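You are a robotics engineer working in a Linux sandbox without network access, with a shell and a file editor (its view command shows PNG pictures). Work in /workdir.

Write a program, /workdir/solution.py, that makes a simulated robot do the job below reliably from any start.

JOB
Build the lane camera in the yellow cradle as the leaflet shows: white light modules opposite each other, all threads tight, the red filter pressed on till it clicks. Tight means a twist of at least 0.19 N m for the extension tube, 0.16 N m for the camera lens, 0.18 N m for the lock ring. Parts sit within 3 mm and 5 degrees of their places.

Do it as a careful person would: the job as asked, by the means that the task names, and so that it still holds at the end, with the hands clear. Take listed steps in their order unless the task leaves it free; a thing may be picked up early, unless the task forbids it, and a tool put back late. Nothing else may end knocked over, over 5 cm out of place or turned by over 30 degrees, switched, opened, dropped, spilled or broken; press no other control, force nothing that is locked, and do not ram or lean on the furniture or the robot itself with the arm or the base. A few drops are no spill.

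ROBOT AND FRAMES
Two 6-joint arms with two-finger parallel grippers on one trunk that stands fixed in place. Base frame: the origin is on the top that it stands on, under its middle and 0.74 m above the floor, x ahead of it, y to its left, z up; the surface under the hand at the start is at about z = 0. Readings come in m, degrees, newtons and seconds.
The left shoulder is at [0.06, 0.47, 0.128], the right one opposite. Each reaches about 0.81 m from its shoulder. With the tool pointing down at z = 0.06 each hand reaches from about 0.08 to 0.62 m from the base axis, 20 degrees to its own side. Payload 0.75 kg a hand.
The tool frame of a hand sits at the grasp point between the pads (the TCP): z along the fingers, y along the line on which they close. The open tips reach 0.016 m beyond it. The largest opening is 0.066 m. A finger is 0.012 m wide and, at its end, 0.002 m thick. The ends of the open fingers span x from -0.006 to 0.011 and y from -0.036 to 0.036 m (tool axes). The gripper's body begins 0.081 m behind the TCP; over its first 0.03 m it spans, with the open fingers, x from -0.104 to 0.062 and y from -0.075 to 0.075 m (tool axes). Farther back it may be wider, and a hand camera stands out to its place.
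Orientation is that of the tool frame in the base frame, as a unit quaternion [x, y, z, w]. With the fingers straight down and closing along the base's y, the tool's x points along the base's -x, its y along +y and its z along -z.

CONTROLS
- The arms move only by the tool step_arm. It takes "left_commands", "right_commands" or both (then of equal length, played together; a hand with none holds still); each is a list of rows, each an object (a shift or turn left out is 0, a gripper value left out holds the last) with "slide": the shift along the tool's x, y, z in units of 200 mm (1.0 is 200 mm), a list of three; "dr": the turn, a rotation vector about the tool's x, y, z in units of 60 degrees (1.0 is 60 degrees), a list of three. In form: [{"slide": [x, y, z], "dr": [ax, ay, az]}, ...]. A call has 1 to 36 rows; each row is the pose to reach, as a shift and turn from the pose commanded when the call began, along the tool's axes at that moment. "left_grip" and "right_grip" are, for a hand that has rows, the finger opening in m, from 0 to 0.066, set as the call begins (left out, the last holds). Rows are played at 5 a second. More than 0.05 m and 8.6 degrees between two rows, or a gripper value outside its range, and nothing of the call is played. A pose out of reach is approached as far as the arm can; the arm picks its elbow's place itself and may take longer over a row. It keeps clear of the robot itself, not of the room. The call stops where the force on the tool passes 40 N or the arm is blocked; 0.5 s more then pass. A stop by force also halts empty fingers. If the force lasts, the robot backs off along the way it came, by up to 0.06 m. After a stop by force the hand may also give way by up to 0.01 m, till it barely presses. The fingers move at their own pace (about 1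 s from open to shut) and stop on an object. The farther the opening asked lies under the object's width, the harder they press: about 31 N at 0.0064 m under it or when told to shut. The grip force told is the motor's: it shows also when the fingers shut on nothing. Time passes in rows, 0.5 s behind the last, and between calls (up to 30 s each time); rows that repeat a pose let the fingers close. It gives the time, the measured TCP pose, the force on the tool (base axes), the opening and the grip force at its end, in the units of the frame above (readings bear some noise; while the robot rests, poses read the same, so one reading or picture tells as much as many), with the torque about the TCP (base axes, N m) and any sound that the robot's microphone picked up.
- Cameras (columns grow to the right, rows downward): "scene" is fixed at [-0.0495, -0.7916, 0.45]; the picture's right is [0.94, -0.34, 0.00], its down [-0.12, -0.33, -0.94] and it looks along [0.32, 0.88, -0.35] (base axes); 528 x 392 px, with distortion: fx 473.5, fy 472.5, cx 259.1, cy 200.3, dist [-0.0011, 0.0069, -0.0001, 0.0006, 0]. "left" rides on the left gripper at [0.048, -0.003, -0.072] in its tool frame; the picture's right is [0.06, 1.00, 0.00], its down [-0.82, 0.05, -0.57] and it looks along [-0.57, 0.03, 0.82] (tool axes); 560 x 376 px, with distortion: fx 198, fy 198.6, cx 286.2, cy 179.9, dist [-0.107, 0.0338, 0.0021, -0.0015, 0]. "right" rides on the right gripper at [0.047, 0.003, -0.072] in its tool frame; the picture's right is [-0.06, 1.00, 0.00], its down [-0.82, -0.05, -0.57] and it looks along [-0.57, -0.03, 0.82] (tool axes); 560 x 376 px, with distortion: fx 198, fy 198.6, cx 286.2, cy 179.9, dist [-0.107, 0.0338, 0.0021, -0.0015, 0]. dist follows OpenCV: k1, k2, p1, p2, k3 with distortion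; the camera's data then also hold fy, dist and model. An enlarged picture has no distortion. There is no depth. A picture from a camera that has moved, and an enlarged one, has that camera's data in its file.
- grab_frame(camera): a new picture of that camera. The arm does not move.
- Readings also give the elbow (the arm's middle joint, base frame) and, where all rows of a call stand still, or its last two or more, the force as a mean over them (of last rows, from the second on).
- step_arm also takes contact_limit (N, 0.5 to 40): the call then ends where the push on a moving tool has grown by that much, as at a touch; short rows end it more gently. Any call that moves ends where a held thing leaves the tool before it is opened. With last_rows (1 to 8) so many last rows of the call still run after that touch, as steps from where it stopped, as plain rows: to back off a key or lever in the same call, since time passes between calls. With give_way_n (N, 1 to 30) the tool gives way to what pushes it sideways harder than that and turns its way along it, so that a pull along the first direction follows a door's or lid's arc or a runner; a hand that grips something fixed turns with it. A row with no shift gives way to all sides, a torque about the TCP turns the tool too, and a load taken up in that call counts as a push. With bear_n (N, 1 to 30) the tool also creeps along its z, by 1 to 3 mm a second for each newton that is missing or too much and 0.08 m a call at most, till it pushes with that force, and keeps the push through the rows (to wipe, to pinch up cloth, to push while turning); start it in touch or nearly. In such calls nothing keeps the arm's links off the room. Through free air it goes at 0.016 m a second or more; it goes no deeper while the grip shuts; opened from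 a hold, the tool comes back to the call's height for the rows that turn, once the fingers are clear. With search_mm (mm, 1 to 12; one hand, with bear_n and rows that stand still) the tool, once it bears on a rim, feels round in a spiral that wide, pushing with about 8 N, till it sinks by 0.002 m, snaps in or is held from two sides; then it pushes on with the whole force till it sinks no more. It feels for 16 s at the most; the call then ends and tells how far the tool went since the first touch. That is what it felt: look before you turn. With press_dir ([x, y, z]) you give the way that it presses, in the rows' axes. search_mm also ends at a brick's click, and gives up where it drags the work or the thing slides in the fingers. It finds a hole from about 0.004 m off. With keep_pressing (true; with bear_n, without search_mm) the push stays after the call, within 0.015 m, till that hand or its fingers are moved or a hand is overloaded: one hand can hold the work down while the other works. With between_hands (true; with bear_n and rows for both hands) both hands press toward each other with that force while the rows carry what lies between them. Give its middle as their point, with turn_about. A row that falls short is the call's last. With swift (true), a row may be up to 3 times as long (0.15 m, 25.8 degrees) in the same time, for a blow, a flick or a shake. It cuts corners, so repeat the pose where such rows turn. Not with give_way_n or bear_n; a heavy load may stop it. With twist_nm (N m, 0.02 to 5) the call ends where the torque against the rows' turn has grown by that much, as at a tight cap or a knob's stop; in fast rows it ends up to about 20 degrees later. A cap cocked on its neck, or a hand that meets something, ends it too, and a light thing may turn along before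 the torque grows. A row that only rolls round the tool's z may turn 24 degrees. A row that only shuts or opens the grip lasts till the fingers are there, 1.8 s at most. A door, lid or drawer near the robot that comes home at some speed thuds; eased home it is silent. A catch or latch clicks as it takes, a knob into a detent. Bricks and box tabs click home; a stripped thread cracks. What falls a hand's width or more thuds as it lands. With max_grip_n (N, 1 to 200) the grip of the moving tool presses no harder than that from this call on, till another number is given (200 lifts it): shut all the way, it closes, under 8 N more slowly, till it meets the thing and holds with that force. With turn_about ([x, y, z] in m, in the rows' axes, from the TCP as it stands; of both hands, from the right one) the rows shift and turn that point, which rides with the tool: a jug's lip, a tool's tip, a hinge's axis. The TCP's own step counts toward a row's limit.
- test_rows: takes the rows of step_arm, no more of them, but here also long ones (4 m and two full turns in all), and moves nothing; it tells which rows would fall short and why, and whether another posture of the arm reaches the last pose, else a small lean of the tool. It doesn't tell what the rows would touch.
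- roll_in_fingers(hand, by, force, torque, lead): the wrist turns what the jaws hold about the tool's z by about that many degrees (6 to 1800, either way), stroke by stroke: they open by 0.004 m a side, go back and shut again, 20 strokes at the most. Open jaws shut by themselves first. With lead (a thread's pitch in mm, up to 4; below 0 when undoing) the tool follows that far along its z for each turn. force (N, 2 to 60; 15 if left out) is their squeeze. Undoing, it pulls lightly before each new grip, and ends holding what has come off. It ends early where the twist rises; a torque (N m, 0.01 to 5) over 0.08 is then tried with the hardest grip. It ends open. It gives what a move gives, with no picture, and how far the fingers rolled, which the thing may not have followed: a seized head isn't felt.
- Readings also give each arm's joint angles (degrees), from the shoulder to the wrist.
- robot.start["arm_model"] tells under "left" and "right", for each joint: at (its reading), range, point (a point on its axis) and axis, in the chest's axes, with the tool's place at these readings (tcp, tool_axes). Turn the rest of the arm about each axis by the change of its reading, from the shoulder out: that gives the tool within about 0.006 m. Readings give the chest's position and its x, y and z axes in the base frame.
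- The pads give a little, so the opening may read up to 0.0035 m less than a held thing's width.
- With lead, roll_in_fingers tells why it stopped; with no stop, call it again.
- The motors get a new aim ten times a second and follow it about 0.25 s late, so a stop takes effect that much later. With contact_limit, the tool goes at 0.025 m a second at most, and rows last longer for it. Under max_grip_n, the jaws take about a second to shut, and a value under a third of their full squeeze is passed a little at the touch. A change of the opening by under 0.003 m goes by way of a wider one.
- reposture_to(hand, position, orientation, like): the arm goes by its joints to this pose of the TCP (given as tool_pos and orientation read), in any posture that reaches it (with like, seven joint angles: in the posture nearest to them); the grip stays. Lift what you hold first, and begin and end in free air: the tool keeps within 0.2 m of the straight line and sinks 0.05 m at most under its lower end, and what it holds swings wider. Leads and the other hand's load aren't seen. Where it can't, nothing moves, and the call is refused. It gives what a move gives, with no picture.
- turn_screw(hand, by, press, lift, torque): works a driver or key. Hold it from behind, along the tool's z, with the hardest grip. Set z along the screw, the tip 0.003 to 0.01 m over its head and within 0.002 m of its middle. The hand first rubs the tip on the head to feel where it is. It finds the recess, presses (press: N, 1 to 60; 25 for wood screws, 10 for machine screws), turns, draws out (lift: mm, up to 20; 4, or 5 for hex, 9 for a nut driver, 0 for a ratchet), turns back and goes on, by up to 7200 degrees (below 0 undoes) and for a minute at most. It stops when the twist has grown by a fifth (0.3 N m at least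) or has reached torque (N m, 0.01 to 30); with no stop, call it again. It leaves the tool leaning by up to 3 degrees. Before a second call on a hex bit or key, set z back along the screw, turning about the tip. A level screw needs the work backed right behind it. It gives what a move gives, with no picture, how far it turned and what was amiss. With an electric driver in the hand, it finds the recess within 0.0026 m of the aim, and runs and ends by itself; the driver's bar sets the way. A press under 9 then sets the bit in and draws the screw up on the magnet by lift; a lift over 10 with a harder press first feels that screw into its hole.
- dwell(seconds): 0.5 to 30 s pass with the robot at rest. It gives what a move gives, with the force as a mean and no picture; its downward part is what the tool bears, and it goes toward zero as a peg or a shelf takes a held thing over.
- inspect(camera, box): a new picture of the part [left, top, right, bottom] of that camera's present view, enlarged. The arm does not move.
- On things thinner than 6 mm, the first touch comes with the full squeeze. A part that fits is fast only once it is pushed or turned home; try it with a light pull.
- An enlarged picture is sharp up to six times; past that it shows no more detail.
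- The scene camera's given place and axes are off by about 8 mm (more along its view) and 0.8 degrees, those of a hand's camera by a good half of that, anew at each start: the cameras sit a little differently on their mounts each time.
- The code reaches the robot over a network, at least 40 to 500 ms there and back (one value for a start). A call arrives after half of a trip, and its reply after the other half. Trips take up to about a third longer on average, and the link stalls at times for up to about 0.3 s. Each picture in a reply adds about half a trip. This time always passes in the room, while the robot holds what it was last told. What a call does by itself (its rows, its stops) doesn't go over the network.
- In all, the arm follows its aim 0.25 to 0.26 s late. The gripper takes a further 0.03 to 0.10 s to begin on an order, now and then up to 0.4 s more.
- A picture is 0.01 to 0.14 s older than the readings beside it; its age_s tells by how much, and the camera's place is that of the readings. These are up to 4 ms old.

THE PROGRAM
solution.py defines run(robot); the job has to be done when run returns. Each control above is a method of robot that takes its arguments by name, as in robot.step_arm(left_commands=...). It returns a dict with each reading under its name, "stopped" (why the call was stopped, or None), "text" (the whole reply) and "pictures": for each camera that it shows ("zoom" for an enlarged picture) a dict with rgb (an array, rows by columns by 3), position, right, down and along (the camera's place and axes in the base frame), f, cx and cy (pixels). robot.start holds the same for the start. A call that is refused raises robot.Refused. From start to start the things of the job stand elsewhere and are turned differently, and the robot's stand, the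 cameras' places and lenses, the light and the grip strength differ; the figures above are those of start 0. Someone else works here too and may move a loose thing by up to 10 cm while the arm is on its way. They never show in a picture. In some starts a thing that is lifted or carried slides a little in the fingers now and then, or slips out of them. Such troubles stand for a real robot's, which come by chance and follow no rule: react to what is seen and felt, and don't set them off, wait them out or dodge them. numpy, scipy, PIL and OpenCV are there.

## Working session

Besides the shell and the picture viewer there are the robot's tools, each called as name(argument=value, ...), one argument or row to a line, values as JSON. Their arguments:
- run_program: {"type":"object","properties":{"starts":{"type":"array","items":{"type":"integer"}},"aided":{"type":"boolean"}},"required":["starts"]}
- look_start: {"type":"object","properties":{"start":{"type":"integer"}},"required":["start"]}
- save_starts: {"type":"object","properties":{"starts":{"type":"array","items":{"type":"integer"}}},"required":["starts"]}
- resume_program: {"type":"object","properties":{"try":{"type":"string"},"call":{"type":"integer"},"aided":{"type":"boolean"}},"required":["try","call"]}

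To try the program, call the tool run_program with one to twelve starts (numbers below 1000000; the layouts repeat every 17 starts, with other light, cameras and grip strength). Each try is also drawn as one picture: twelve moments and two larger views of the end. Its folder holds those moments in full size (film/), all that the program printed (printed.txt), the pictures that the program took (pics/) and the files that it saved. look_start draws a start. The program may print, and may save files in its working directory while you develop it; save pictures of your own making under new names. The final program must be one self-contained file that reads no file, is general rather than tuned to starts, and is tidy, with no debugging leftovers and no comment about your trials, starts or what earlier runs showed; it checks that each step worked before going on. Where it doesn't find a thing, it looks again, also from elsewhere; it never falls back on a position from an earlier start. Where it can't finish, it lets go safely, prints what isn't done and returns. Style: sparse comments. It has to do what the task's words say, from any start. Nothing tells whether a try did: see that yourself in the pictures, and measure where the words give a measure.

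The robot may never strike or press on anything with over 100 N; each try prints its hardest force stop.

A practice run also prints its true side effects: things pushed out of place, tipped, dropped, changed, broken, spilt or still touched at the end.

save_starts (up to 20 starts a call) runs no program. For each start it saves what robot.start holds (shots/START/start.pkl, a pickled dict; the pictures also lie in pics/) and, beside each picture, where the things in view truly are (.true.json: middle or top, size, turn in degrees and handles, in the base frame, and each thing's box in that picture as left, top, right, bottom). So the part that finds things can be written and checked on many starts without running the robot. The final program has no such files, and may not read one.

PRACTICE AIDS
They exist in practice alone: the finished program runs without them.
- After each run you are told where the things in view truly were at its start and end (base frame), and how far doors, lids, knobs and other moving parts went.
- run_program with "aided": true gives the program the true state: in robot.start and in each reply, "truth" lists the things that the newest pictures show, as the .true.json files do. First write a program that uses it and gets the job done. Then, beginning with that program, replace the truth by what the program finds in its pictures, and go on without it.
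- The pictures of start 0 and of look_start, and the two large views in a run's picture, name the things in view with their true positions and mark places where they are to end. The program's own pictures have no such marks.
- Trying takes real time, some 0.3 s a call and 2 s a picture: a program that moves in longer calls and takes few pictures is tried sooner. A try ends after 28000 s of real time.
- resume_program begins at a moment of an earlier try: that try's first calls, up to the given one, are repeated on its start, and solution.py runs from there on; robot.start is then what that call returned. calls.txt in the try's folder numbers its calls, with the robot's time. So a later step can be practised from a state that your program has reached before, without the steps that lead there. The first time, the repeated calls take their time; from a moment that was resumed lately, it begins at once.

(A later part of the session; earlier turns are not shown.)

```bash
cd /workdir && ls && wc -l src/* && cat mk.py ed.py && cat src/c_parts.py
```

```text
an1.py
an10.py
an11.py
an2.py
an3.py
an4.py
an5.py
an6.py
an7.py
an8.py
an9.py
an_id.py
an_pick.py
dbg.py
dev.py
ed.py
exp_fine.py
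exp_grip.py
exp_job.py
exp_kin.py
exp_lag.py
exp_survey.py
fake.py
fixmap.py
geo.py
geo2.py
kin.py
mk.py
mont.py
pics
runs
shots
show.sh
solution.py
src
src_all
start0
tmp
  355 src/a_vision.py
   45 src/b_kin.py
  105 src/c_parts.py
  124 src/d_world.py
  209 src/e_arm.py
  148 src/f_plan.py
  190 src/g_spot.py
  146 src/h_bench.py
  150 src/i_hands.py
  250 src/j_job.py
 1722 total
import sys,glob
src=''.join(open(f).read() for f in sorted(glob.glob('src/[a-z]_*.py')))
if len(sys.argv)>1: src+=open('dbg.py').read()+open(sys.argv[1]).read()
open('solution.py','w').write(src); compile(src,'solution.py','exec')
import os; os.chdir('/workdir')
def sub(f,a,b,n=1):
    s=open(f).read(); assert s.count(a)>=1,(f,a); open(f,'w').write(s.replace(a,b) if n==0 else s.replace(a,b,n))
def between(f,a,b,new):
    s=open(f).read(); i=s.index(a); j=s.index(b,i) if b else len(s); open(f,'w').write(s[:i]+new+s[j:])


def cradle_shape():
    s = Shape(2).rect(45, 60, 8, 24).rect(32, 32, 28.2).rect(32, 32, 8).rect(22.8, 22.8, 8)
    for x in (-1, 1):
        for y in (-1, 1):
            s.circle(4.9, 9.2, (33.1 * x, 49.3 * y), 16).line([32 * x, 32 * y, 8], [32 * x, 32 * y, 28], 6)
    for lo, hi in (([-32, -32], [-23, 32]), ([23, -32], [32, 32]), ([-32, -32], [32, -23]), ([-32, 23], [32, 32])):
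        s.box(lo + [0], hi + [27])
    return s.box([-45, -60, 0], [45, 60, 8])


def body_shape():
    s = Shape(4).rect(22, 22, 46.2).rect(22, 22, 0).circle(17.4, 52).circle(13.05, 52).circle(17.4, 46.2)
    for x in (-22, 22):
        for y in (-22, 22):
            s.line([x, y, 0], [x, y, 46], 10)
    return s.box([-22, -22, 0], [22, 22, 46.2]).tube(13, 17.4, 46, 52)


POCKETS = [(38.65 * np.cos(k * np.pi / 3), 38.65 * np.sin(k * np.pi / 3)) for k in range(6)]


def housing_shape():
    s = Shape(6).circle(54, 13.7, n=100).circle(54, 0, n=100).circle(22.9, 28).circle(15.55, 28).circle(22.9, 13.7)
    for at in POCKETS:
        s.circle(10.4, 13.7, at, 30)
    return s.tube(15.5, 54, 0, 13.7).tube(15.5, 22.9, 0, 28)


def module_shape():
    return Shape().circle(10, 19.1).circle(7.8, 20.1).circle(4.8, 20.3).circle(10, 0).tube(0, 10, 0, 19.2, 10)


def holder_shape(hx, hy, z, r, holes):
    s = Shape(2).rect(hx, hy, z, 40).box([-hx, -hy, 0], [hx, hy, z])
    for at in holes:
        s.circle(r, z, at, 20)
    return s


SHAPES = {
    'module holder': holder_shape(44, 70, 9, 11.5, [(x, y) for x in (-25, 25) for y in (-50, 0, 50)]),
    'optics holder': holder_shape(32, 108, 10, 14, [(0, -74), (0, 0), (0, 74)]),
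    'cradle': cradle_shape(),
    'body': body_shape(),
    'tube': Shape().circle(16.9, 23).circle(13.9, 23).circle(10.25, 17.4).circle(17, 5.2)
    .tube(13.9, 16.9, 5.2, 23, 6).tube(10.25, 17, 5.2, 17.4),
    'lens': Shape().circle(15.05, 88).circle(11.1, 88).circle(15, 82.3).circle(21, 29.4).circle(21, 7.8)
    .circle(20, 18.2).circle(20, 20.5).circle(12.5, 0).tube(0, 15, 31, 88, 24).tube(0, 21, 7.8, 17.4, 6)
    .tube(0, 21, 20.5, 29.4, 6).tube(0, 20, 5.5, 31).tube(0, 12.5, 0, 5.5),
    'housing': housing_shape(),
    'red': module_shape(),
    'white': module_shape(),
    'cover': Shape().circle(54, 3.5, n=100).circle(50.5, 3.5, n=100).circle(23.9, 15).circle(16.4, 15)
    .circle(23.9, 3.5).circle(16.4, 0).tube(16.4, 23.9, 0, 15).pane(54, 0, 3.5),
    'ring': Shape().circle(21.85, 13).circle(15.7, 13).circle(15.8, 0).circle(22, 0).tube(15.8, 22, 0, 13, 5),
    'filter': Shape().circle(15.7, 17).circle(12.5, 15.9).circle(16, 5.5).tube(0, 16, 5.5, 15.8, 5),
}

# Sizes in mm: height; the finger tips' height over the foot, half the width held there, and the height that is held
# when the part lies; the part that it goes on, its foot's height on that one, how far it slides home, how much of that
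# it has to be screwed or pressed, and its play.
Part = namedtuple('Part', 'name height tips half waist base seat entry fast play')
PARTS = {
    'body': Part('camera body', 52, 28, 22, 28, 'cradle', 8, 20.2, 0, 0.5),
    'tube': Part('extension tube', 23, 9, 17, 13, 'body', 47.3, 4.9, 2.4, 0.15),
    'lens': Part('camera lens', 88, 10, 21, 26, 'tube', 17.7, 5.3, 2.4, 0.15),
    'housing': Part('ring light housing', 28, 16.5, 22.9, 20, 'lens', 31, 57, 0, 0.3),
    'white': Part('white light module', 22.5, 12.5, 10, 12, 'housing', 5, 8.7, 0, 0.3),
    'red': Part('red light module', 22.5, 12.5, 10, 12, 'housing', 5, 8.7, 0, 0.3),
    'cover': Part('window cover', 15, 6, 23.9, 9, 'lens', 59, 29, 0, 0.7),
    'ring': Part('lock ring', 13, 3.5, 22, 6.5, 'lens', 74, 14, 2.4, 0.3),
    'filter': Part('red filter', 17, 8, 16, 11, 'lens', 82.5, 5.5, 2, 0.2),
}
ORDER = ['body', 'tube', 'lens', 'housing'] + 2 * ['white'] + 4 * ['red'] + ['cover', 'ring', 'filter']
TIGHT = {'tube': 0.19, 'lens': 0.16, 'ring': 0.18}
THREAD = np.radians(1080)


def finger_edges(width):
    """The straight edges of both fingers, in the tool's frame."""
    s = Shape()
    for side in (-1, 1):
        near, far, up = np.array([[7.85, -0.05, 15.6], [-1.2, -0.1, 15.5], [-12.4, 3.0, -15]]) + [0, width * 500, 0]
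        s.line(near * [1, side, 1], far * [1, side, 1], 12).line(far * [1, side, 1], up * [1, side, 1], 24)
    return s


def finger_hull(width, side, steps=2):
    """Points round one finger, from its tip to its root."""
    tip = np.array([[x, y, 15.6] for x in (-1.2, 3.3, 7.9) for y in (0, 1.5)])
    root = np.array([[x, y, -45] for x in (-24, 3, 30) for y in (3, 24)])
    t = np.linspace(0, 1, steps)[:, None, None]
    return (((tip + t * (root - tip)).reshape(-1, 3) + [0, width * 500, 0]) * [1, side, 1]) * MM


@lru_cache
def hand_cloud(width):
    """Points on the gripper in the tool's frame, and the room that each one needs."""
    fingers = np.vstack([finger_hull(width, side, 9) for side in (-1, 1)])
    blocks = [((-22, 0, 22), np.linspace(-75, 75, 7), (-70, -95)), ((45, 66), (-14, 14), (-66, -92)),
              ((-108, -70, -35), (-26, 0, 26), (-97, -140)), ((-32, 32), (-32, 32), (-120, -160, -200))]
    body = np.array([(x, y, z) for xs, ys, zs in blocks for x in xs for y in ys for z in zs]) * MM
    return np.vstack([fingers, body]), np.r_[1 * MM + (0.0156 - fingers[:, 2]) * 0.06, np.full(len(body), 9 * MM)]
```

```bash
cd /workdir && cat src/e_arm.py src/f_plan.py
```

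```text
class Retry(Exception):
    """Something is not as it should be; the step has to be begun again."""


class Impossible(Exception):
    """The job can't be taken any further."""


class Arm:
    """One arm, steered by where its tool is believed to be rather than by where it reads."""
    FRICTION = np.radians([0.08, 0.45, 0.33, 0.15, 0.17, 0.15])
    WANDER = spread(0.9, 0.2)
    # Joint offsets, the stand, the camera's mount, and what the rest does not explain nearby.
    PRIOR = np.r_[np.radians([1.2, 1.2, 1.2, 2.2, 1.5, 1.5]), spread(3, 0.6), spread((4, 4, 5), 0.5), WANDER]

    def __init__(self, robot, side, world):
        self.robot, self.side, self.world = robot, side, world
        self.chain = Chain(robot.start, side)
        self.shoulder = self.chain.point[1]
        self.whole = View(robot.start['pictures'][side])
        self.nominal_mount = inv(self.chain.tool) @ self.whole.read
        self.errors, self.span = np.zeros(24), world.allot(self.PRIOR)
        self.q, self.pictured, self.lean = self.chain.at, self.chain.at, np.zeros(6)
        self.held = None
        self.note(robot.start)
        world.arms.append(self)

    def stand(self):
        return nudge(frame(self.shoulder), self.errors[6:12]) @ frame(-self.shoulder)

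    def pose(self, q=None):
        T = self.chain.forward((self.q if q is None else q) + self.errors[:6])[0]
        return nudge(self.stand() @ T, self.errors[18:])

    def mount(self):
        return nudge(self.nominal_mount, self.errors[12:18])

    def camera(self):
        return self.pose() @ self.mount()

    def rows(self):
        T, J = self.chain.jacobian(self.q + self.errors[:6])
        A = np.zeros((6, len(self.world.P)))
        A[:, self.span] = np.c_[J, lever(T[:3, 3] - self.shoulder), np.zeros((6, 6)), np.eye(6)]
        return A

    def camera_rows(self):
        R = self.pose()[:3, :3]
        A = lever(R @ self.mount()[:3, 3]) @ self.rows()
        A[:, self.span.start + 12:self.span.start + 18] = both(R)
        return A

    def solve(self, T, q=None):
        """Joint readings at which the tool truly stands at T, and the miss that remains."""
        goal = inv(self.stand()) @ nudge(T, -self.errors[18:])
        q, miss = self.chain.inverse(goal, (self.q if q is None else q) + self.errors[:6])
        return q - self.errors[:6], miss

    def note(self, reply):
        read = frame(reply[self.side + '_tool_pos'], Rot.from_quat(reply[self.side + '_orientation']).as_matrix())
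        self.q = self.chain.inverse(read, np.radians(reply[self.side + '_joint angles'])[Chain.USED])[0]
        self.width = reply[self.side + '_width']
        self.reply, self.skew = reply, None
        return reply

    def picture(self, box=None):
        if box is None:
            view = View(self.robot.grab_frame(camera=self.side)['pictures'][self.side])
        else:
            view = View(self.robot.inspect(camera=self.side, box=[int(b) for b in box])['pictures']['zoom'])
        read = view.read @ inv(self.nominal_mount)
        if self.skew is None:
            self.skew = frame(self.reply[self.side + '_tool_pos'] - read[:3, 3])
        self.q = self.chain.inverse(self.skew @ read, self.q)[0]
        keep = np.exp(-np.linalg.norm((self.q - self.pictured) * [1, 1, 1, 0.6, 0.6, 0.4]))
        near, P = slice(self.span.start + 18, self.span.stop), self.world.P
        P[near] *= keep
        P[:, near] *= keep
        P[near, near] += (1 - keep ** 2) * np.diag(self.WANDER ** 2)
        self.errors[18:] *= keep
        self.pictured = self.q
        view.T = self.camera()
        return view

    def guess(self, T):
        """The starting posture, swung and rolled towards the tool pose T."""
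        def bearings(pose):
            wrist = apply(pose, np.array([0, 0, -0.2])) - self.shoulder
            return np.array([np.arctan2(wrist[1], wrist[0]), np.arctan2(-pose[0, 1], pose[1, 1])])
        swing, yaw = wrap(bearings(T) - bearings(self.chain.tool))
        q = self.chain.at.copy()
        q[0] += swing * np.sign(self.chain.axis[0, 2])
        q[5] = wrap(q[5] + (yaw - swing) * np.sign(self.chain.axis[5, 2]))
        return q

    def posture(self, T):
        """The natural joint readings for the tool pose T, or None if it is out of reach."""
        if self.stretch(T) > 0.62:
            return None
        q, miss = self.solve(T, self.guess(T))
        room = np.minimum(q - self.chain.range[:, 0], self.chain.range[:, 1] - q)
        return q if miss < 1e-4 and room.min() > np.radians(5) and q[4] > np.radians(12) else None

    def stretch(self, T):
        return np.linalg.norm(apply(T, np.array([0, 0, -0.2])) - self.shoulder)

    def rows_for(self, path, lean):
        back = inv(self.chain.forward(self.q + self.lean * self.FRICTION)[0])
        steps = [back @ self.chain.forward(q + s * self.FRICTION)[0] for q, s in zip(path, lean)]
        return [{'slide': (d[:3, 3] / 0.2).tolist(), 'dr': (logm(d[:3, :3]) / np.radians(60)).tolist()} for d in steps]

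    def play(self, path, grip=None, **options):
        """Pass through the joint positions in path, leading each joint by its friction."""
        lean, anchor, leans = self.lean, self.q, []
        for q in path:
            moved = np.abs(q - anchor) > self.FRICTION + np.radians(0.1)
            lean = np.where(moved, np.sign(q - anchor), lean)
            anchor = np.where(moved | ((q - anchor) * lean > 0), q, anchor)
            leans.append(lean)
        if grip is not None:
            options[self.side + '_grip'] = float(np.clip(grip, 0, 0.066))
        rows, self.lean = self.rows_for(path, leans), lean
        return self.send(rows, **options)

    def send(self, rows, **options):
        """Play rows. Tells whether the touch or twist that was asked for ended them; any other mishap raises."""
        stopped = self.note(self.robot.step_arm(**{self.side + '_commands': rows}, **options))['stopped'] or ''
        if self.held and ('left the tool' in stopped or self.width < 0.008):
            item, self.held = self.held, None
            item.local, item.holder, item.lost = item.T, None, True
            raise Retry(f'the {PARTS[item.kind].name} has slipped out of the fingers')
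        if stopped and 'asked' not in stopped:
            raise Retry(stopped)
        return bool(stopped)

    def roll(self, angle, step, **options):
        """Turn the tool about its own z, by about step for each row."""
        n = min(int(abs(angle) / step) + 1, 36)
        return self.send([{'dr': [0, 0, float(np.degrees(angle) / 60 * k / n)]} for k in range(1, n + 1)], **options)

    def spaced(self, corners, step):
        """Joint positions from the present one through the corners, at most step apart at the tool."""
        path = [self.q]
        for q in corners:
            start = path[-1]
            turn = np.abs(q - start)
            size = max(np.linalg.norm(diff(self.pose(q), self.pose(start))[:3]) / step, turn[0] * 0.55 / step,
                       (turn[3] + abs(q[0] - start[0] - q[5] + start[5]) + abs((q - start)[[1, 2, 4]].sum())) / 0.125)
            path += list(np.linspace(start, q, int(size) + 2)[1:])
        return path[1:]

    def follow(self, path):
        for i in range(0, len(path), 36):
            self.play(path[i:i + 36])

    def shift(self, d, step=8 * MM, **options):
        """Move straight by d from where the tool stands."""
        here, path = self.pose(), [self.q]
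        n = min(int(np.linalg.norm(d) / step) + 1, 36)
        for k in range(1, n + 1):
            path.append(self.solve(frame(np.multiply(d, k / n)) @ here, path[-1])[0])
        return self.play(path[1:], **options)

    def grip(self, width, rows=1, **options):
        return self.play([self.q] * rows, grip=width, **options)

    def sense(self):
        """The sign with which the last joint turns the tool about its z."""
        return np.sign(self.chain.axis[5] @ self.chain.tool[:3, 2])

    def settle(self, goal, within=0.6 * MM, tries=4, again=True):
        """Come down on goal with every joint running the way it does in a descent, until it is met."""
        q = self.solve(goal)[0]
        up = self.solve(frame(0.006 * UP) @ goal, q)[0] - q
        up = np.where(up < 0, -1, 1) * np.maximum(np.abs(up), 3.2 * self.FRICTION)
        for k in range(tries):
            e, settled = diff(goal, self.pose()), k or not again
            if settled and np.hypot(*e[:2]) < within and abs(e[2]) < 2 * MM and np.hypot(*e[3:5]) < 0.015:
                break
            aim = q + 0.35 * (self.q - q) * (settled and np.linalg.norm(e[:3]) < 2 * MM)
            self.play(self.spaced([aim + up], 0.02) + [aim + up, aim + up / 2, aim])
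        return diff(goal, self.pose())

    def look(self, points=None, margin=0.0):
        """A picture, enlarged round the points if any are given, with the fingers masked out."""
        box = None
        if points is not None:
            self.whole.T = self.camera()
            uv = self.whole.project(points)
            size = np.array([self.whole.w, self.whole.h])
            half = size / 2 * np.clip(((np.ptp(uv, axis=0) + 24 + 2 * margin * self.whole.scale(points.mean(0))) / size).max(), 1 / 5, 1)
            middle = np.clip((uv.min(0) + uv.max(0)) / 2, half, size - half)
            box = np.r_[middle - half, middle + half] if half[0] < 0.4 * size[0] else None
        view = self.picture(box)
        for side in (-1, 1):
            view.clear &= ~view.hull(apply(self.pose(), finger_hull(self.width, side, 5)), view.f[0] / 120 + 1)
        return view

    def find_fingers(self):
        """Learn where the camera sits on the hand from the finger edges at several openings."""
        met = []
        for width in (0.03, 0.055, 0.012):
            self.grip(width, 2)
            view = self.picture([190, 100, 380, 228])
            rows = self.rows()
            met.append(self.world.measure(self, view, finger_edges(self.width), self.pose(), rows))
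        return met


def opening(kind):
    return min(2 * PARTS[kind].half * MM + 0.012, 0.066)


def upright(T):
    return T[2, 2] > 0.7


def hold_pose(kind, T, yaw, pitch):
    """The tool's pose round a part that rests at T; yaw is rounded to what the part allows."""
    part = PARTS[kind]
    if not upright(T):
        yaw += wrap(bearing(T[:3, 2]) - yaw, np.pi) if T[2, 2] > -0.7 else 0
        return down(apply(T, part.waist * MM * UP), yaw, pitch) @ frame([-0.003, 0, -0.0096])
    if kind == 'body':
        yaw += wrap(bearing(T[:3, 0]) - yaw, np.pi / 2)
    tool = down(apply(T, (part.tips + 4 + 4 * abs(np.sin(pitch))) * MM * UP), yaw, pitch)
    if T[2, 2] < np.cos(np.radians(3)):
        tool = frame(tool[:3, 3], align(UP, T[:3, 2]) @ tool[:3, :3])
    return tool @ frame([0 if kind in TIGHT and not pitch else -0.003, 0, -0.0116])


def carry_pose(local, foot, yaw, axis=UP):
    """The tool's pose, heading for yaw, that brings a part held at local to foot with its axis along axis."""
    R = down(foot, yaw)[:3, :3]
    R = expm(R[:, 1] * np.arctan2(np.cross(R @ local[:3, 2], axis) @ R[:, 1], (R @ local[:3, 2]) @ axis)) @ R
    R = align(R @ local[:3, 2], axis) @ R
    return frame(foot - R @ local[:3, 3], R)


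def headroom(kind, T):
    """How far the tool rises from its hold till the finger tips are well over the part."""
    part = PARTS[kind]
    return ((part.height - part.tips if upright(T) else part.half + 6) + 12) * MM


class Room:
    """What an arm has to keep clear of: placed shapes, and other things as distance functions."""

    def __init__(self, solids, fixed):
        self.solids, self.fixed = [(shape, inv(T)) for shape, T in solids], fixed
        self.middles = np.reshape([apply(T, shape.middle) for shape, T in solids], (-1, 3))
        self.radii = np.array([shape.radius for shape, _ in solids])

    def distance(self, X):
        return np.minimum(self.aside(X), X[:, 2])

    def aside(self, X):
        """Distance from everything but the bench's top."""
        d = cdist(self.middles, X) - self.radii[:, None]
        for k in np.flatnonzero(d.min(1) < 0.03):
            shape, back = self.solids[k]
            d[k] = shape.distance(apply(back, X))
        return np.vstack([d] + [f(X) for f in self.fixed]).min(0)

    def gap(self, arm, q, hand):
        """The least spare room round the hand (points and their needs) and the forearm."""
        points, needs = hand
        joints = arm.chain.forward(q)[1]
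        links = np.linspace(joints[2], joints[4], 7)[1:]
        return min((self.distance(apply(arm.pose(q), points)) - needs).min(), self.distance(links).min() - 0.045)


def trunk(X):
    """Distance from the robot's post and from the feet of its arms."""
    lean = np.maximum(X[:, 2] - 0.08, 0) * 0.3
    post = np.hypot(X[:, 0] + lean, X[:, 1]) - np.where(X[:, 2] < 0.11, 0.05, 0.035)
    foot = np.hypot(X[:, 0] - 0.06, np.abs(X[:, 1]) - 0.47)
    return np.min([post, np.maximum(foot - 0.08, X[:, 2] - 0.16), np.maximum(foot - 0.105, X[:, 2] - 0.025)], axis=0)


def laden(arm, width=None):
    """The hand's points together with those of what it holds."""
    points, needs = hand_cloud(arm.width if width is None else width)
    if arm.held is None:
        return points, needs
    load = apply(arm.held.local, arm.held.shape.points[::3])
    return np.vstack([points, load]), np.r_[needs, np.zeros(len(load))]


def raised(arm, q, z):
    """Joints that lift the tool to z, drawn in towards the shoulder where its reach demands."""
    T = arm.pose(q)
    if z <= T[2, 3]:
        return q
    T = frame((z - T[2, 3]) * UP) @ T
    inward = unit((arm.shoulder - apply(T, np.array([0, 0, -0.2]))) * [1, 1, 0])
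    while arm.stretch(T) > 0.6:
        T = frame(0.005 * inward) @ T
    return arm.solve(T, q)[0]


def route(arm, goal, room, low=0.0):
    """Joint positions that lead to goal by the lowest way with room to spare, and what it lacks."""
    hand = laden(arm)
    ends = [(arm.pose(q)[:3, 3], room.gap(arm, q, hand)) for q in (arm.q, goal)]
    low = max(low, min(p[2] for p, _ in ends))
    best = (np.inf, None)
    for tuck in (False, True):
        for z in np.arange(low, 0.31, 0.025):
            corners = [raised(arm, arm.q, z), raised(arm, goal, z), goal]
            if tuck:
                middle = (corners[0] + corners[1]) / 2
                T = arm.pose(middle)
                corners.insert(1, arm.solve(frame(-0.12 * unit((T[:3, 3] - arm.shoulder) * [1, 1, 0])) @ T, middle)[0])
            lack = 0.0
            for q in arm.spaced(corners, 0.015):
                here = arm.pose(q)[:3, 3]
                need = min([0.025] + [gap - MM + 0.25 * np.linalg.norm((here - p)[:2]) for p, gap in ends])
                lack = max(lack, need - room.gap(arm, q, hand))
                if lack >= best[0]:
                    break
            if lack < best[0]:
                best = (lack, corners)
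            if lack <= 0:
                return best[1], 0.0
    return best[1], best[0]


def cheapest(options):
    return min((o for o in options if o[0] < np.inf), key=lambda o: o[0], default=None)


def stance(arm, poses, kind, room, rise):
    """The cost and key of the best of the poses {key: T} to stand at with open fingers and rise from, or None."""
    points, needs = hand_cloud(opening(kind))
    upper, options = points[:, 2] < 0.008, []
    for key, T in poses.items():
        stretch = max(arm.stretch(T), arm.stretch(frame(rise * UP) @ T))
        if stretch < 0.602:
            options.append((0.15 * arm.guess(T)[5] ** 2 + 3 * (1 + T[2, 2]) + np.exp((stretch - 0.595) / 0.012), key))
    best = None
    for cost, key in sorted(options, key=lambda o: o[0]):
        if best and cost > best[0] - 0.1:
            break
        X = apply(poses[key], points)
        gaps = room.distance(X) - needs
        if gaps.min() < -MM or gaps[upper].min() < 0:
            continue
        over = room.distance(np.vstack([X[upper] + k * rise * UP for k in (0.5, 1)])) - np.tile(needs[upper], 2)
        gap = min(gaps[upper].min(), over.min())
        cost += 3 * np.exp(-gap / 0.006)
        q = arm.posture(poses[key]) if gap > 0 and not (best and cost > best[0]) else None
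        if q is not None and room.gap(arm, q, (points, needs)) >= -MM:
            best = cheapest([(cost + 2 * q[3] ** 2, key)] + [best] * bool(best))
    return best
```

```bash
cd /workdir && cat src/i_hands.py
```

```text
Hold = namedtuple('Hold', 'cost arm yaw pitch')
YAWS = np.radians(np.arange(0, 360, 15))


def thinned(points, apart, count):
    """The first few of the points that keep apart from each other."""
    kept = []
    for p in points:
        if len(kept) < count and all(np.linalg.norm(p - k) > apart for k in kept):
            kept.append(p)
    return kept


class Hands(Bench):
    """Taking parts up and setting them down."""

    def holds(self, kind, T, room, pitches, arms=None):
        """The best way for each arm and pitch to take hold of a part at T, best first."""
        yaws = YAWS
        if kind == 'body' and upright(T):
            yaws = bearing(T[:3, 0]) + np.arange(4) * np.pi / 2
        elif abs(T[2, 2]) < 0.7:
            yaws = bearing(T[:3, 2]) + np.array([0, np.pi])
        found = []
        for arm in arms or self.arms:
            for pitch in np.radians(pitches):
                way = stance(arm, {yaw: hold_pose(kind, T, yaw, pitch) for yaw in yaws}, kind, room, headroom(kind, T))
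                found += [Hold(way[0], arm, way[1], pitch)] if way else []
        return sorted(found, key=lambda h: h.cost)

    def spots(self, item, room, takers):
        """Free places on the bench for the part, the roomiest within the takers' reach first."""
        X = np.array([(x, y, 0) for x in np.arange(0.1, 0.5, 0.015) for y in np.arange(-0.36, 0.46, 0.015)])
        size = np.linalg.norm(item.shape.points[:, :2], axis=1).max() if upright(item.T) else 0.05
        free = room.aside(X + 0.008 * UP) - size
        tall = room.aside(X + 0.115 * UP)
        reach = np.min([np.linalg.norm((X - arm.shoulder)[:, :2], axis=1) for arm in takers], axis=0)
        cost = 4 * np.exp(-free / 0.015) + 4 * np.exp((0.06 - tall) / 0.025) + np.exp((reach - 0.56) / 0.015) \
            + np.exp((0.3 - reach) / 0.02) + np.linalg.norm(X - item.p, axis=1)
        order = np.argsort(cost)
        return X[order[(free[order] > 0.015) & (reach[order] < 0.585)]]

    def sight(self, arm, item, sigma, also=()):
        """Measure a part that may have shifted by sigma, or by more on a second look. Tells whether it was seen."""
        for wider in (1, 2.5):
            self.world.loosen(item, wider * sigma)
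            if self.look(arm, [item, *also], 0.008 * (wider - 1))[1][item] >= SEEN:
                return True
        return False

    def pick(self, item, hold):
        arm, kind, part = hold.arm, item.kind, PARTS[item.kind]
        rise = headroom(kind, item.T)

        def goal(height=0.0):
            return frame(height * UP) @ hold_pose(kind, item.T, hold.yaw, hold.pitch)

        def check(sigma):
            if not self.sight(arm, item, sigma):
                item.lost = True
                raise Retry(f'the {part.name} is not where it was')
        self.take_turn(arm)
        arm.grip(opening(kind))
        self.travel(arm, goal(rise + (0.03 if arm.stretch(goal(rise + 0.03)) < 0.6 else 0)))
        check(spread((4, 4, 0.3), (0.3, 0.3, 5)) if upright(item.T) else spread((4, 4, 2), 4))
        if not stance(arm, {0: goal()}, kind, self.room([item]), rise):
            raise Retry(f'the {part.name} needs another hold')
        for height in (rise, 0.008):
            arm.settle(goal(height), tries=1)
            check(spread((0.7, 0.7, 0.1), 0.2))
        arm.settle(goal(), 0.8 * MM)
        self.close_on(arm, kind, 200)
        local = inv(arm.pose()) @ item.T
        local[1, 3] -= apply(local, part.waist * MM * UP)[1]
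        self.world.assign(item, local, spread((1, 0.3, 0.5), 0.7), holder=arm)
        arm.held = item
        arm.shift((0.02 + (part.entry * MM if item.p[2] > 0.05 else 0)) * UP)
        self.check_hold(arm)

    def close_on(self, arm, kind, force):
        arm.grip(0.0, 3, max_grip_n=force)
        if not -5 < arm.width / MM - 2 * PARTS[kind].half < 2.5:
            arm.grip(opening(kind), 2, max_grip_n=200)
            raise Retry(f'the fingers did not close on the {PARTS[kind].name}')

    def check_hold(self, arm, also=()):
        """See how the part sits in the fingers now."""
        if not self.sight(arm, arm.held, spread((1.5, 0.15, 1.5), (0.5, 3, 0.7)), also):
            raise Retry(f'the {PARTS[arm.held.kind].name} has shifted in the fingers')

    def release(self, arm):
        item, arm.held = arm.held, None
        self.world.assign(item, item.T, spread(0.5, (0.7, 0.7, 2)), item.rows())
        arm.grip(opening(item.kind), 3, max_grip_n=200)

    def set_down(self, arm, foot, yaw, axis=UP):
        item = arm.held
        self.travel(arm, carry_pose(item.local, foot + 0.02 * UP, yaw, axis))
        self.look(arm)
        self.sight(arm, item, spread((1.5, 0.15, 1.5), (0.5, 3, 0.7)))
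        arm.settle(carry_pose(item.local, foot + 0.006 * UP, yaw, axis), 2 * MM, 2)
        arm.shift(-0.016 * UP, step=0.002, contact_limit=5)
        self.release(arm)
        arm.shift(headroom(item.kind, item.T) * UP)
        self.world.assign(item, item.T, spread((1, 1, 0.5), 1), item.rows())
        item.lost = not self.sight(arm, item, spread((1.5, 1.5, 0.5), 2))

    def put_aside(self, arm):
        """Set what the hand holds down on the nearest free place."""
        item, room = arm.held, self.room()
        lying = not upright(item.T)
        axis = unit(item.T[:3, 2] * [1, 1, 0]) if lying else UP
        offset = (PARTS[item.kind].half * UP - PARTS[item.kind].waist * axis) * MM * lying
        for spot in thinned(self.spots(item, room, [arm]), 0.03, 40):
            way = stance(arm, {yaw: carry_pose(item.local, spot + offset, yaw, axis) for yaw in YAWS}, item.kind, room, 0.04)
            if way:
                return self.set_down(arm, spot + offset, way[1], axis)
        raise Impossible(f'there is no room to put the {PARTS[item.kind].name} down')

    def relocate(self, item, takers, later=None):
        """Stand the part upright where one of the takers can lift it straight, in the room as it will be later."""
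        kind, part, room = item.kind, PARTS[item.kind], self.room([item])
        later = later or room
        pitches = (0, 15, 30, 45, -15, -30, -45) if upright(item.T) else (45, -45, 35, -35, 20, -20, 0)
        holds = [(h, inv(hold_pose(kind, item.T, h.yaw, h.pitch)) @ item.T) for h in self.holds(kind, item.T, room, pitches)]
        if not holds:
            raise Impossible(f'the {part.name} lies where no hand can take it')
        rise, spots = headroom(kind, np.eye(4)), self.spots(item, later, takers)
        for hold, local in [(h, local) for h, local in holds if local[2, 2] < -0.55]:
            near = np.linalg.norm((spots - hold.arm.shoulder)[:, :2], axis=1) < 0.585 + 0.19 * abs(local[0, 2])
            for spot in thinned(spots[near], 0.03, 12):
                way = stance(hold.arm, {yaw: carry_pose(local, spot, yaw) for yaw in YAWS}, kind, room, rise)
                if way and self.holds(kind, frame(spot, rotz(way[1])), later, [0], takers):
                    self.pick(item, hold)
                    return self.set_down(hold.arm, spot, way[1])
        if upright(item.T):
            raise Impossible(f'there is no room to hand the {part.name} over')
        for hold, local in holds:
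            for spot in thinned(self.spots(item, room, [hold.arm]), 0.04, 12):
                outward = bearing(spot - hold.arm.shoulder)
                axis = rotz(outward) @ [-1, 0, 0]
                foot = spot + (part.half * UP - part.waist * axis) * MM
                poses = {yaw: carry_pose(local, foot, yaw, axis) for yaw in (outward, outward + np.pi)}
                way = stance(hold.arm, poses, kind, room, 0.04)
                if way and self.holds(kind, frame(foot, align(UP, axis)), room, (45, -45), [hold.arm]):
                    self.pick(item, hold)
                    return self.set_down(hold.arm, foot, way[1], axis)
        raise Impossible(f'there is no room to stand the {part.name} up')
```

```bash
cd /workdir && cat src/j_job.py
```

```text
TIME_LIMIT = 3000


class Job(Hands):
    """Building the camera, part by part."""

    def __init__(self, robot):
        super().__init__(robot)
        self.pockets, self.done = {}, []

    def seat(self, kind, pocket=None):
        """Where the part belongs, by what is known of the part under it."""
        part = PARTS[kind]
        x, y = (0, 0) if pocket is None else POCKETS[pocket]
        return self.of(part.base)[0].T @ frame(np.array([x, y, part.seat]) * MM)

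    def misfit(self, item, pocket):
        """How far the part is beside and above its seat in mm, and its tilt in degrees."""
        T = inv(self.seat(item.kind, pocket)) @ item.T
        return np.hypot(*T[:2, 3]) / MM, T[2, 3] / MM, np.degrees(np.arccos(min(T[2, 2], 1)))

    def open_pockets(self, kind):
        if kind not in ('white', 'red'):
            return [None]
        whites = [k for k, colour in self.pockets.items() if colour == 'white']
        if kind == 'white' and whites:
            return [(whites[0] + 3) % 6]
        return [k for k in range(6) if k not in self.pockets]

    def fittings(self, kind, room):
        """For each arm that can, the best way to fit the part: {arm: (cost, (yaw, pocket))}."""
        poses = {}
        for pocket in self.open_pockets(kind):
            T, yaws = self.seat(kind, pocket), YAWS
            if kind == 'body':
                yaws = bearing(T[:3, 0]) + np.arange(4) * np.pi / 2
            elif pocket is not None:
                yaws = bearing(T[:3, 0]) + pocket * np.pi / 3 + np.array([0, np.pi])
            poses.update({(yaw, pocket): hold_pose(kind, T, yaw, 0) for yaw in yaws})
        ways = {arm: stance(arm, poses, kind, room, PARTS[kind].entry * MM + 0.012) for arm in self.arms}
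        return {arm: way for arm, way in ways.items() if way}

    def make_room(self):
        """Move what the growing stack would bar the hands from."""
        T, stack = self.of('cradle')[0].T, []
        for kind in PARTS:
            for item in self.of(kind):
                if stack and not item.lost and not item.fitted and upright(item.T) and np.hypot(*(item.p - T[:3, 3])[:2]) < 0.2:
                    later = self.room([item] + [self.of(k)[0] for k, _ in stack], [(SHAPES[k], at) for k, at in stack])
                    if not self.holds(kind, item.T, later, (0, 15, 30, -15, -30)):
                        self.relocate(item, self.arms, self.room([item], [(SHAPES[k], at) for k, at in stack]))
            if len(stack) < 4:
                T = T @ frame(PARTS[kind].seat * MM * UP)
                stack.append((kind, T))

    def fetch(self, kind):
        """Take up a part of this kind with a hand that can fit it. Gives the hand, its yaw and the pocket."""
        for _ in range(4):
            loose = [i for i in self.of(kind) if not i.fitted and not i.lost]
            if not loose:
                raise Retry(f'no {PARTS[kind].name} is to be seen')
            ways = self.fittings(kind, self.room(loose))
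            if not ways:
                raise Impossible(f'no hand reaches the place of the {PARTS[kind].name}')
            best = cheapest((h.cost + ways[h.arm][0] + 0.3 * (h.arm in self.parked), item, h) for item in loose
                            if upright(item.T) for h in self.holds(kind, item.T, self.room([item]), [0], list(ways)))
            if best:
                self.pick(*best[1:])
                return best[2].arm, *ways[best[2].arm][1]
            self.relocate(max(loose, key=lambda i: i.T[2, 2]), list(ways))
        raise Retry(f'the {PARTS[kind].name} is still out of reach')

    def insert(self, arm, yaw, pocket):
        """Bring the held part over its seat and slide it in as far as it goes by itself."""
        item = arm.held
        part = PARTS[item.kind]
        base, entry = self.of(part.base)[0], part.entry * MM

        def goal(rise, aside=(0, 0)):
            T, heading = self.seat(item.kind, pocket), yaw
            if item.kind == 'body':
                heading += wrap(bearing(T[:3, 0]) - bearing((carry_pose(item.local, UP, yaw) @ item.local)[:3, 0]), np.pi / 2)
            return carry_pose(item.local, apply(T, np.r_[aside, rise]), heading, T[:3, 2])
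        self.travel(arm, goal(entry + (0.025 if arm.stretch(goal(entry + 0.025)) < 0.6 else 0.012)))
        for under in self.world.known():
            if under.fitted:
                self.world.loosen(under, spread(np.r_[1, 1, 0] * PARTS[under.kind].play, (0.03, 0.03, 1.5)))
        self.world.loosen(item, spread((1.5, 0.15, 1.5), (0.5, 3, 0.7)))
        self.look(arm)
        self.check_hold(arm, [base])
        arm.settle(goal(entry + 0.008), tries=1)
        for aside in np.array([(0, 0), (0, 0), (1, 0), (-0.5, 0.87), (-0.5, -0.87)]) * 0.8 * MM:
            self.check_hold(arm, [base])
            arm.settle(goal(entry + 0.003, aside), 0.5 * MM, 2)
            self.look(arm, [item, base])
            arm.settle(goal(entry + 0.003, aside), 0.45 * MM, 5, again=False)
            if self.slide(arm, pocket):
                return
            arm.shift((entry + 0.006 - self.misfit(item, pocket)[1] * MM) * UP, step=0.004)
        raise Retry(f'the {part.name} does not go in')

    def slide(self, arm, pocket):
        """Lower the held part till it bears. Tells whether it went in."""
        item = arm.held
        part = PARTS[item.kind]
        left = self.misfit(item, pocket)[1]
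        touched = arm.shift(-min(left - part.fast + 5, 14) * MM * UP, step=0.0015, contact_limit=5)
        for _ in range(4):
            left = self.misfit(item, pocket)[1]
            if touched and (left < part.fast + 2 or left > part.entry - 2.5):
                break
            touched = arm.shift(-(left - part.fast + 6) * MM * UP, step=0.003, contact_limit=7)
        self.check_hold(arm, [self.of(part.base)[0]])
        beside, left, _ = self.misfit(item, pocket)
        return beside < 2.5 and left < max(part.fast + 2.5, part.entry - 15, (part.entry + 1) * (part.fast > 0))

    def screw(self, arm, item, yaw):
        """Run the thread down in light strokes of the wrist, and tighten it till it holds the twist twice over."""
        kind, part = item.kind, PARTS[item.kind]
        base, sense = self.of(part.base)[0], arm.sense()
        self.release(arm)
        if not self.sight(arm, item, spread((0.5, 0.5, 1), 0.7), [base]) or self.misfit(item, None)[0] > 3:
            raise Retry(f'the {part.name} does not stand in its thread')
        first, last = self.stroke(arm, hold_pose(kind, self.seat(kind), yaw, 0))
        turned, stops = 0.0, 0
        for _ in range(30):
            if (last - arm.q[5]) * sense < np.radians(40):
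                arm.roll((first - arm.q[5]) * sense, np.radians(22))
            T = self.seat(kind) @ frame(part.fast * max(1 - turned / THREAD, 0) * MM * UP)
            arm.settle(hold_pose(kind, T, bearing(-arm.pose()[:3, 0]), 0), 1.2 * MM, 2, again=False)
            self.close_on(arm, kind, 200 if stops else 15)
            before = arm.q[5]
            if stops:
                stopped = arm.roll(np.radians(36), np.radians(2), twist_nm=self.torque(kind))
            else:
                stopped = arm.roll((last - before) * sense, np.radians(12), twist_nm=0.08)
            arm.grip(opening(kind), 2, max_grip_n=200)
            turned += (arm.q[5] - before) * sense
            stops = stops + 1 if stopped else 0
            if stops == 3:
                return turned
            if turned > 2.5 * THREAD:
                break
        raise Retry(f'the thread of the {part.name} does not take')

    def torque(self, kind):
        return 1.35 * TIGHT[kind]

    def stroke(self, arm, T):
        """The readings of the last joint between which the hand can turn at T, in the order that tightens."""
        q = arm.solve(T)[0]
        room = self.room([i for i in self.world.known() if np.hypot(*(i.p - T[:3, 3])[:2]) < 0.045])
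        ends = []
        for way in (-arm.sense(), arm.sense()):
            end = q[5]
            while way * end < np.radians(145) and room.gap(arm, np.r_[q[:5], end + way * 0.15], hand_cloud(0.066)) > 0:
                end += way * 0.15
            ends.append(end)
        if abs(ends[1] - ends[0]) < np.radians(60):
            raise Retry('the hand has no room to turn')
        return ends

    def press(self, arm, item):
        """Press the filter on till it clicks."""
        for force in (10, 15, 20):
            arm.play([arm.q] * 10, bear_n=force)
            if 'click' in arm.reply['text']:
                return
        raise Retry('the filter does not click')

    def confirm(self, arm, item, pocket):
        """Draw the hand back, see that the part sits on its seat, and take it as fitted."""
        kind, part = item.kind, PARTS[item.kind]
        base = self.of(part.base)[0]
        if part.fast:
            self.world.assign(item, self.seat(kind), spread(0.5, 0.5), lever(item.p - base.p) @ base.rows())
        arm.shift(min(headroom(kind, item.T), 0.04) * UP)
        if not self.sight(arm, item, spread((0.7, 0.7, 0.7 + 0.6 * abs(self.misfit(item, pocket)[1])), 1), [base]):
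            item.lost = True
            raise Retry(f'the {part.name} is not on its seat')
        beside, above, tilt = self.misfit(item, pocket)
        if beside > 2.5 or abs(above) > 3 or tilt > 4.5:
            raise Retry(f'the {part.name} sits askew')
        local = inv(base.T) @ self.seat(kind, pocket)
        local[:3, :3] = rotz(bearing((inv(base.T) @ item.T)[:3, 0]))
        self.world.assign(item, local, spread((part.play, part.play, 0.15), (0.1, 0.1, 1.5)), holder=base)
        self.pockets[pocket] = kind

    def fit_part(self, kind):
        arm, yaw, pocket = self.fetch(kind)
        item = arm.held
        self.insert(arm, yaw, pocket)
        if kind in TIGHT:
            self.screw(arm, item, yaw)
        else:
            if kind == 'filter':
                self.press(arm, item)
            self.release(arm)
        self.confirm(arm, item, pocket)

    def recover(self):
        """Empty the hands and find what has gone missing."""
        for arm in self.arms:
            if arm.held:
                self.put_aside(arm)
        for item in self.missing():
            if item.lost:
                self.seek(item)

    def persist(self, action, *args):
        for _ in range(8):
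            if max(arm.reply['clock'] for arm in self.arms) > TIME_LIMIT:
                raise Impossible('it has taken too long')
            try:
                self.recover()
                return action(*args)
            except (Retry, self.robot.Refused) as trouble:
                print('Trying again:', trouble)
        raise Impossible('repeated tries have failed')

    def build(self):
        self.explore()
        self.persist(self.make_room)
        for kind in ORDER:
            self.persist(self.fit_part, kind)
            self.done.append(kind)

    def finish(self):
        for arm in self.arms:
            for _ in range(3):
                try:
                    if arm.held:
                        self.put_aside(arm)
                    self.park(arm)
                    break
                except (Retry, Impossible, self.robot.Refused) as trouble:
                    print('While clearing the hands:', trouble)


def run(robot):
    job = Job(robot)
    try:
        job.build()
    except (Impossible, Retry, robot.Refused) as trouble:
        print(f'Giving up: {trouble}. Not fitted:', ', '.join(PARTS[kind].name for kind in ORDER[len(job.done):]))
    else:
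        print('The camera is built.')
    job.finish()
```

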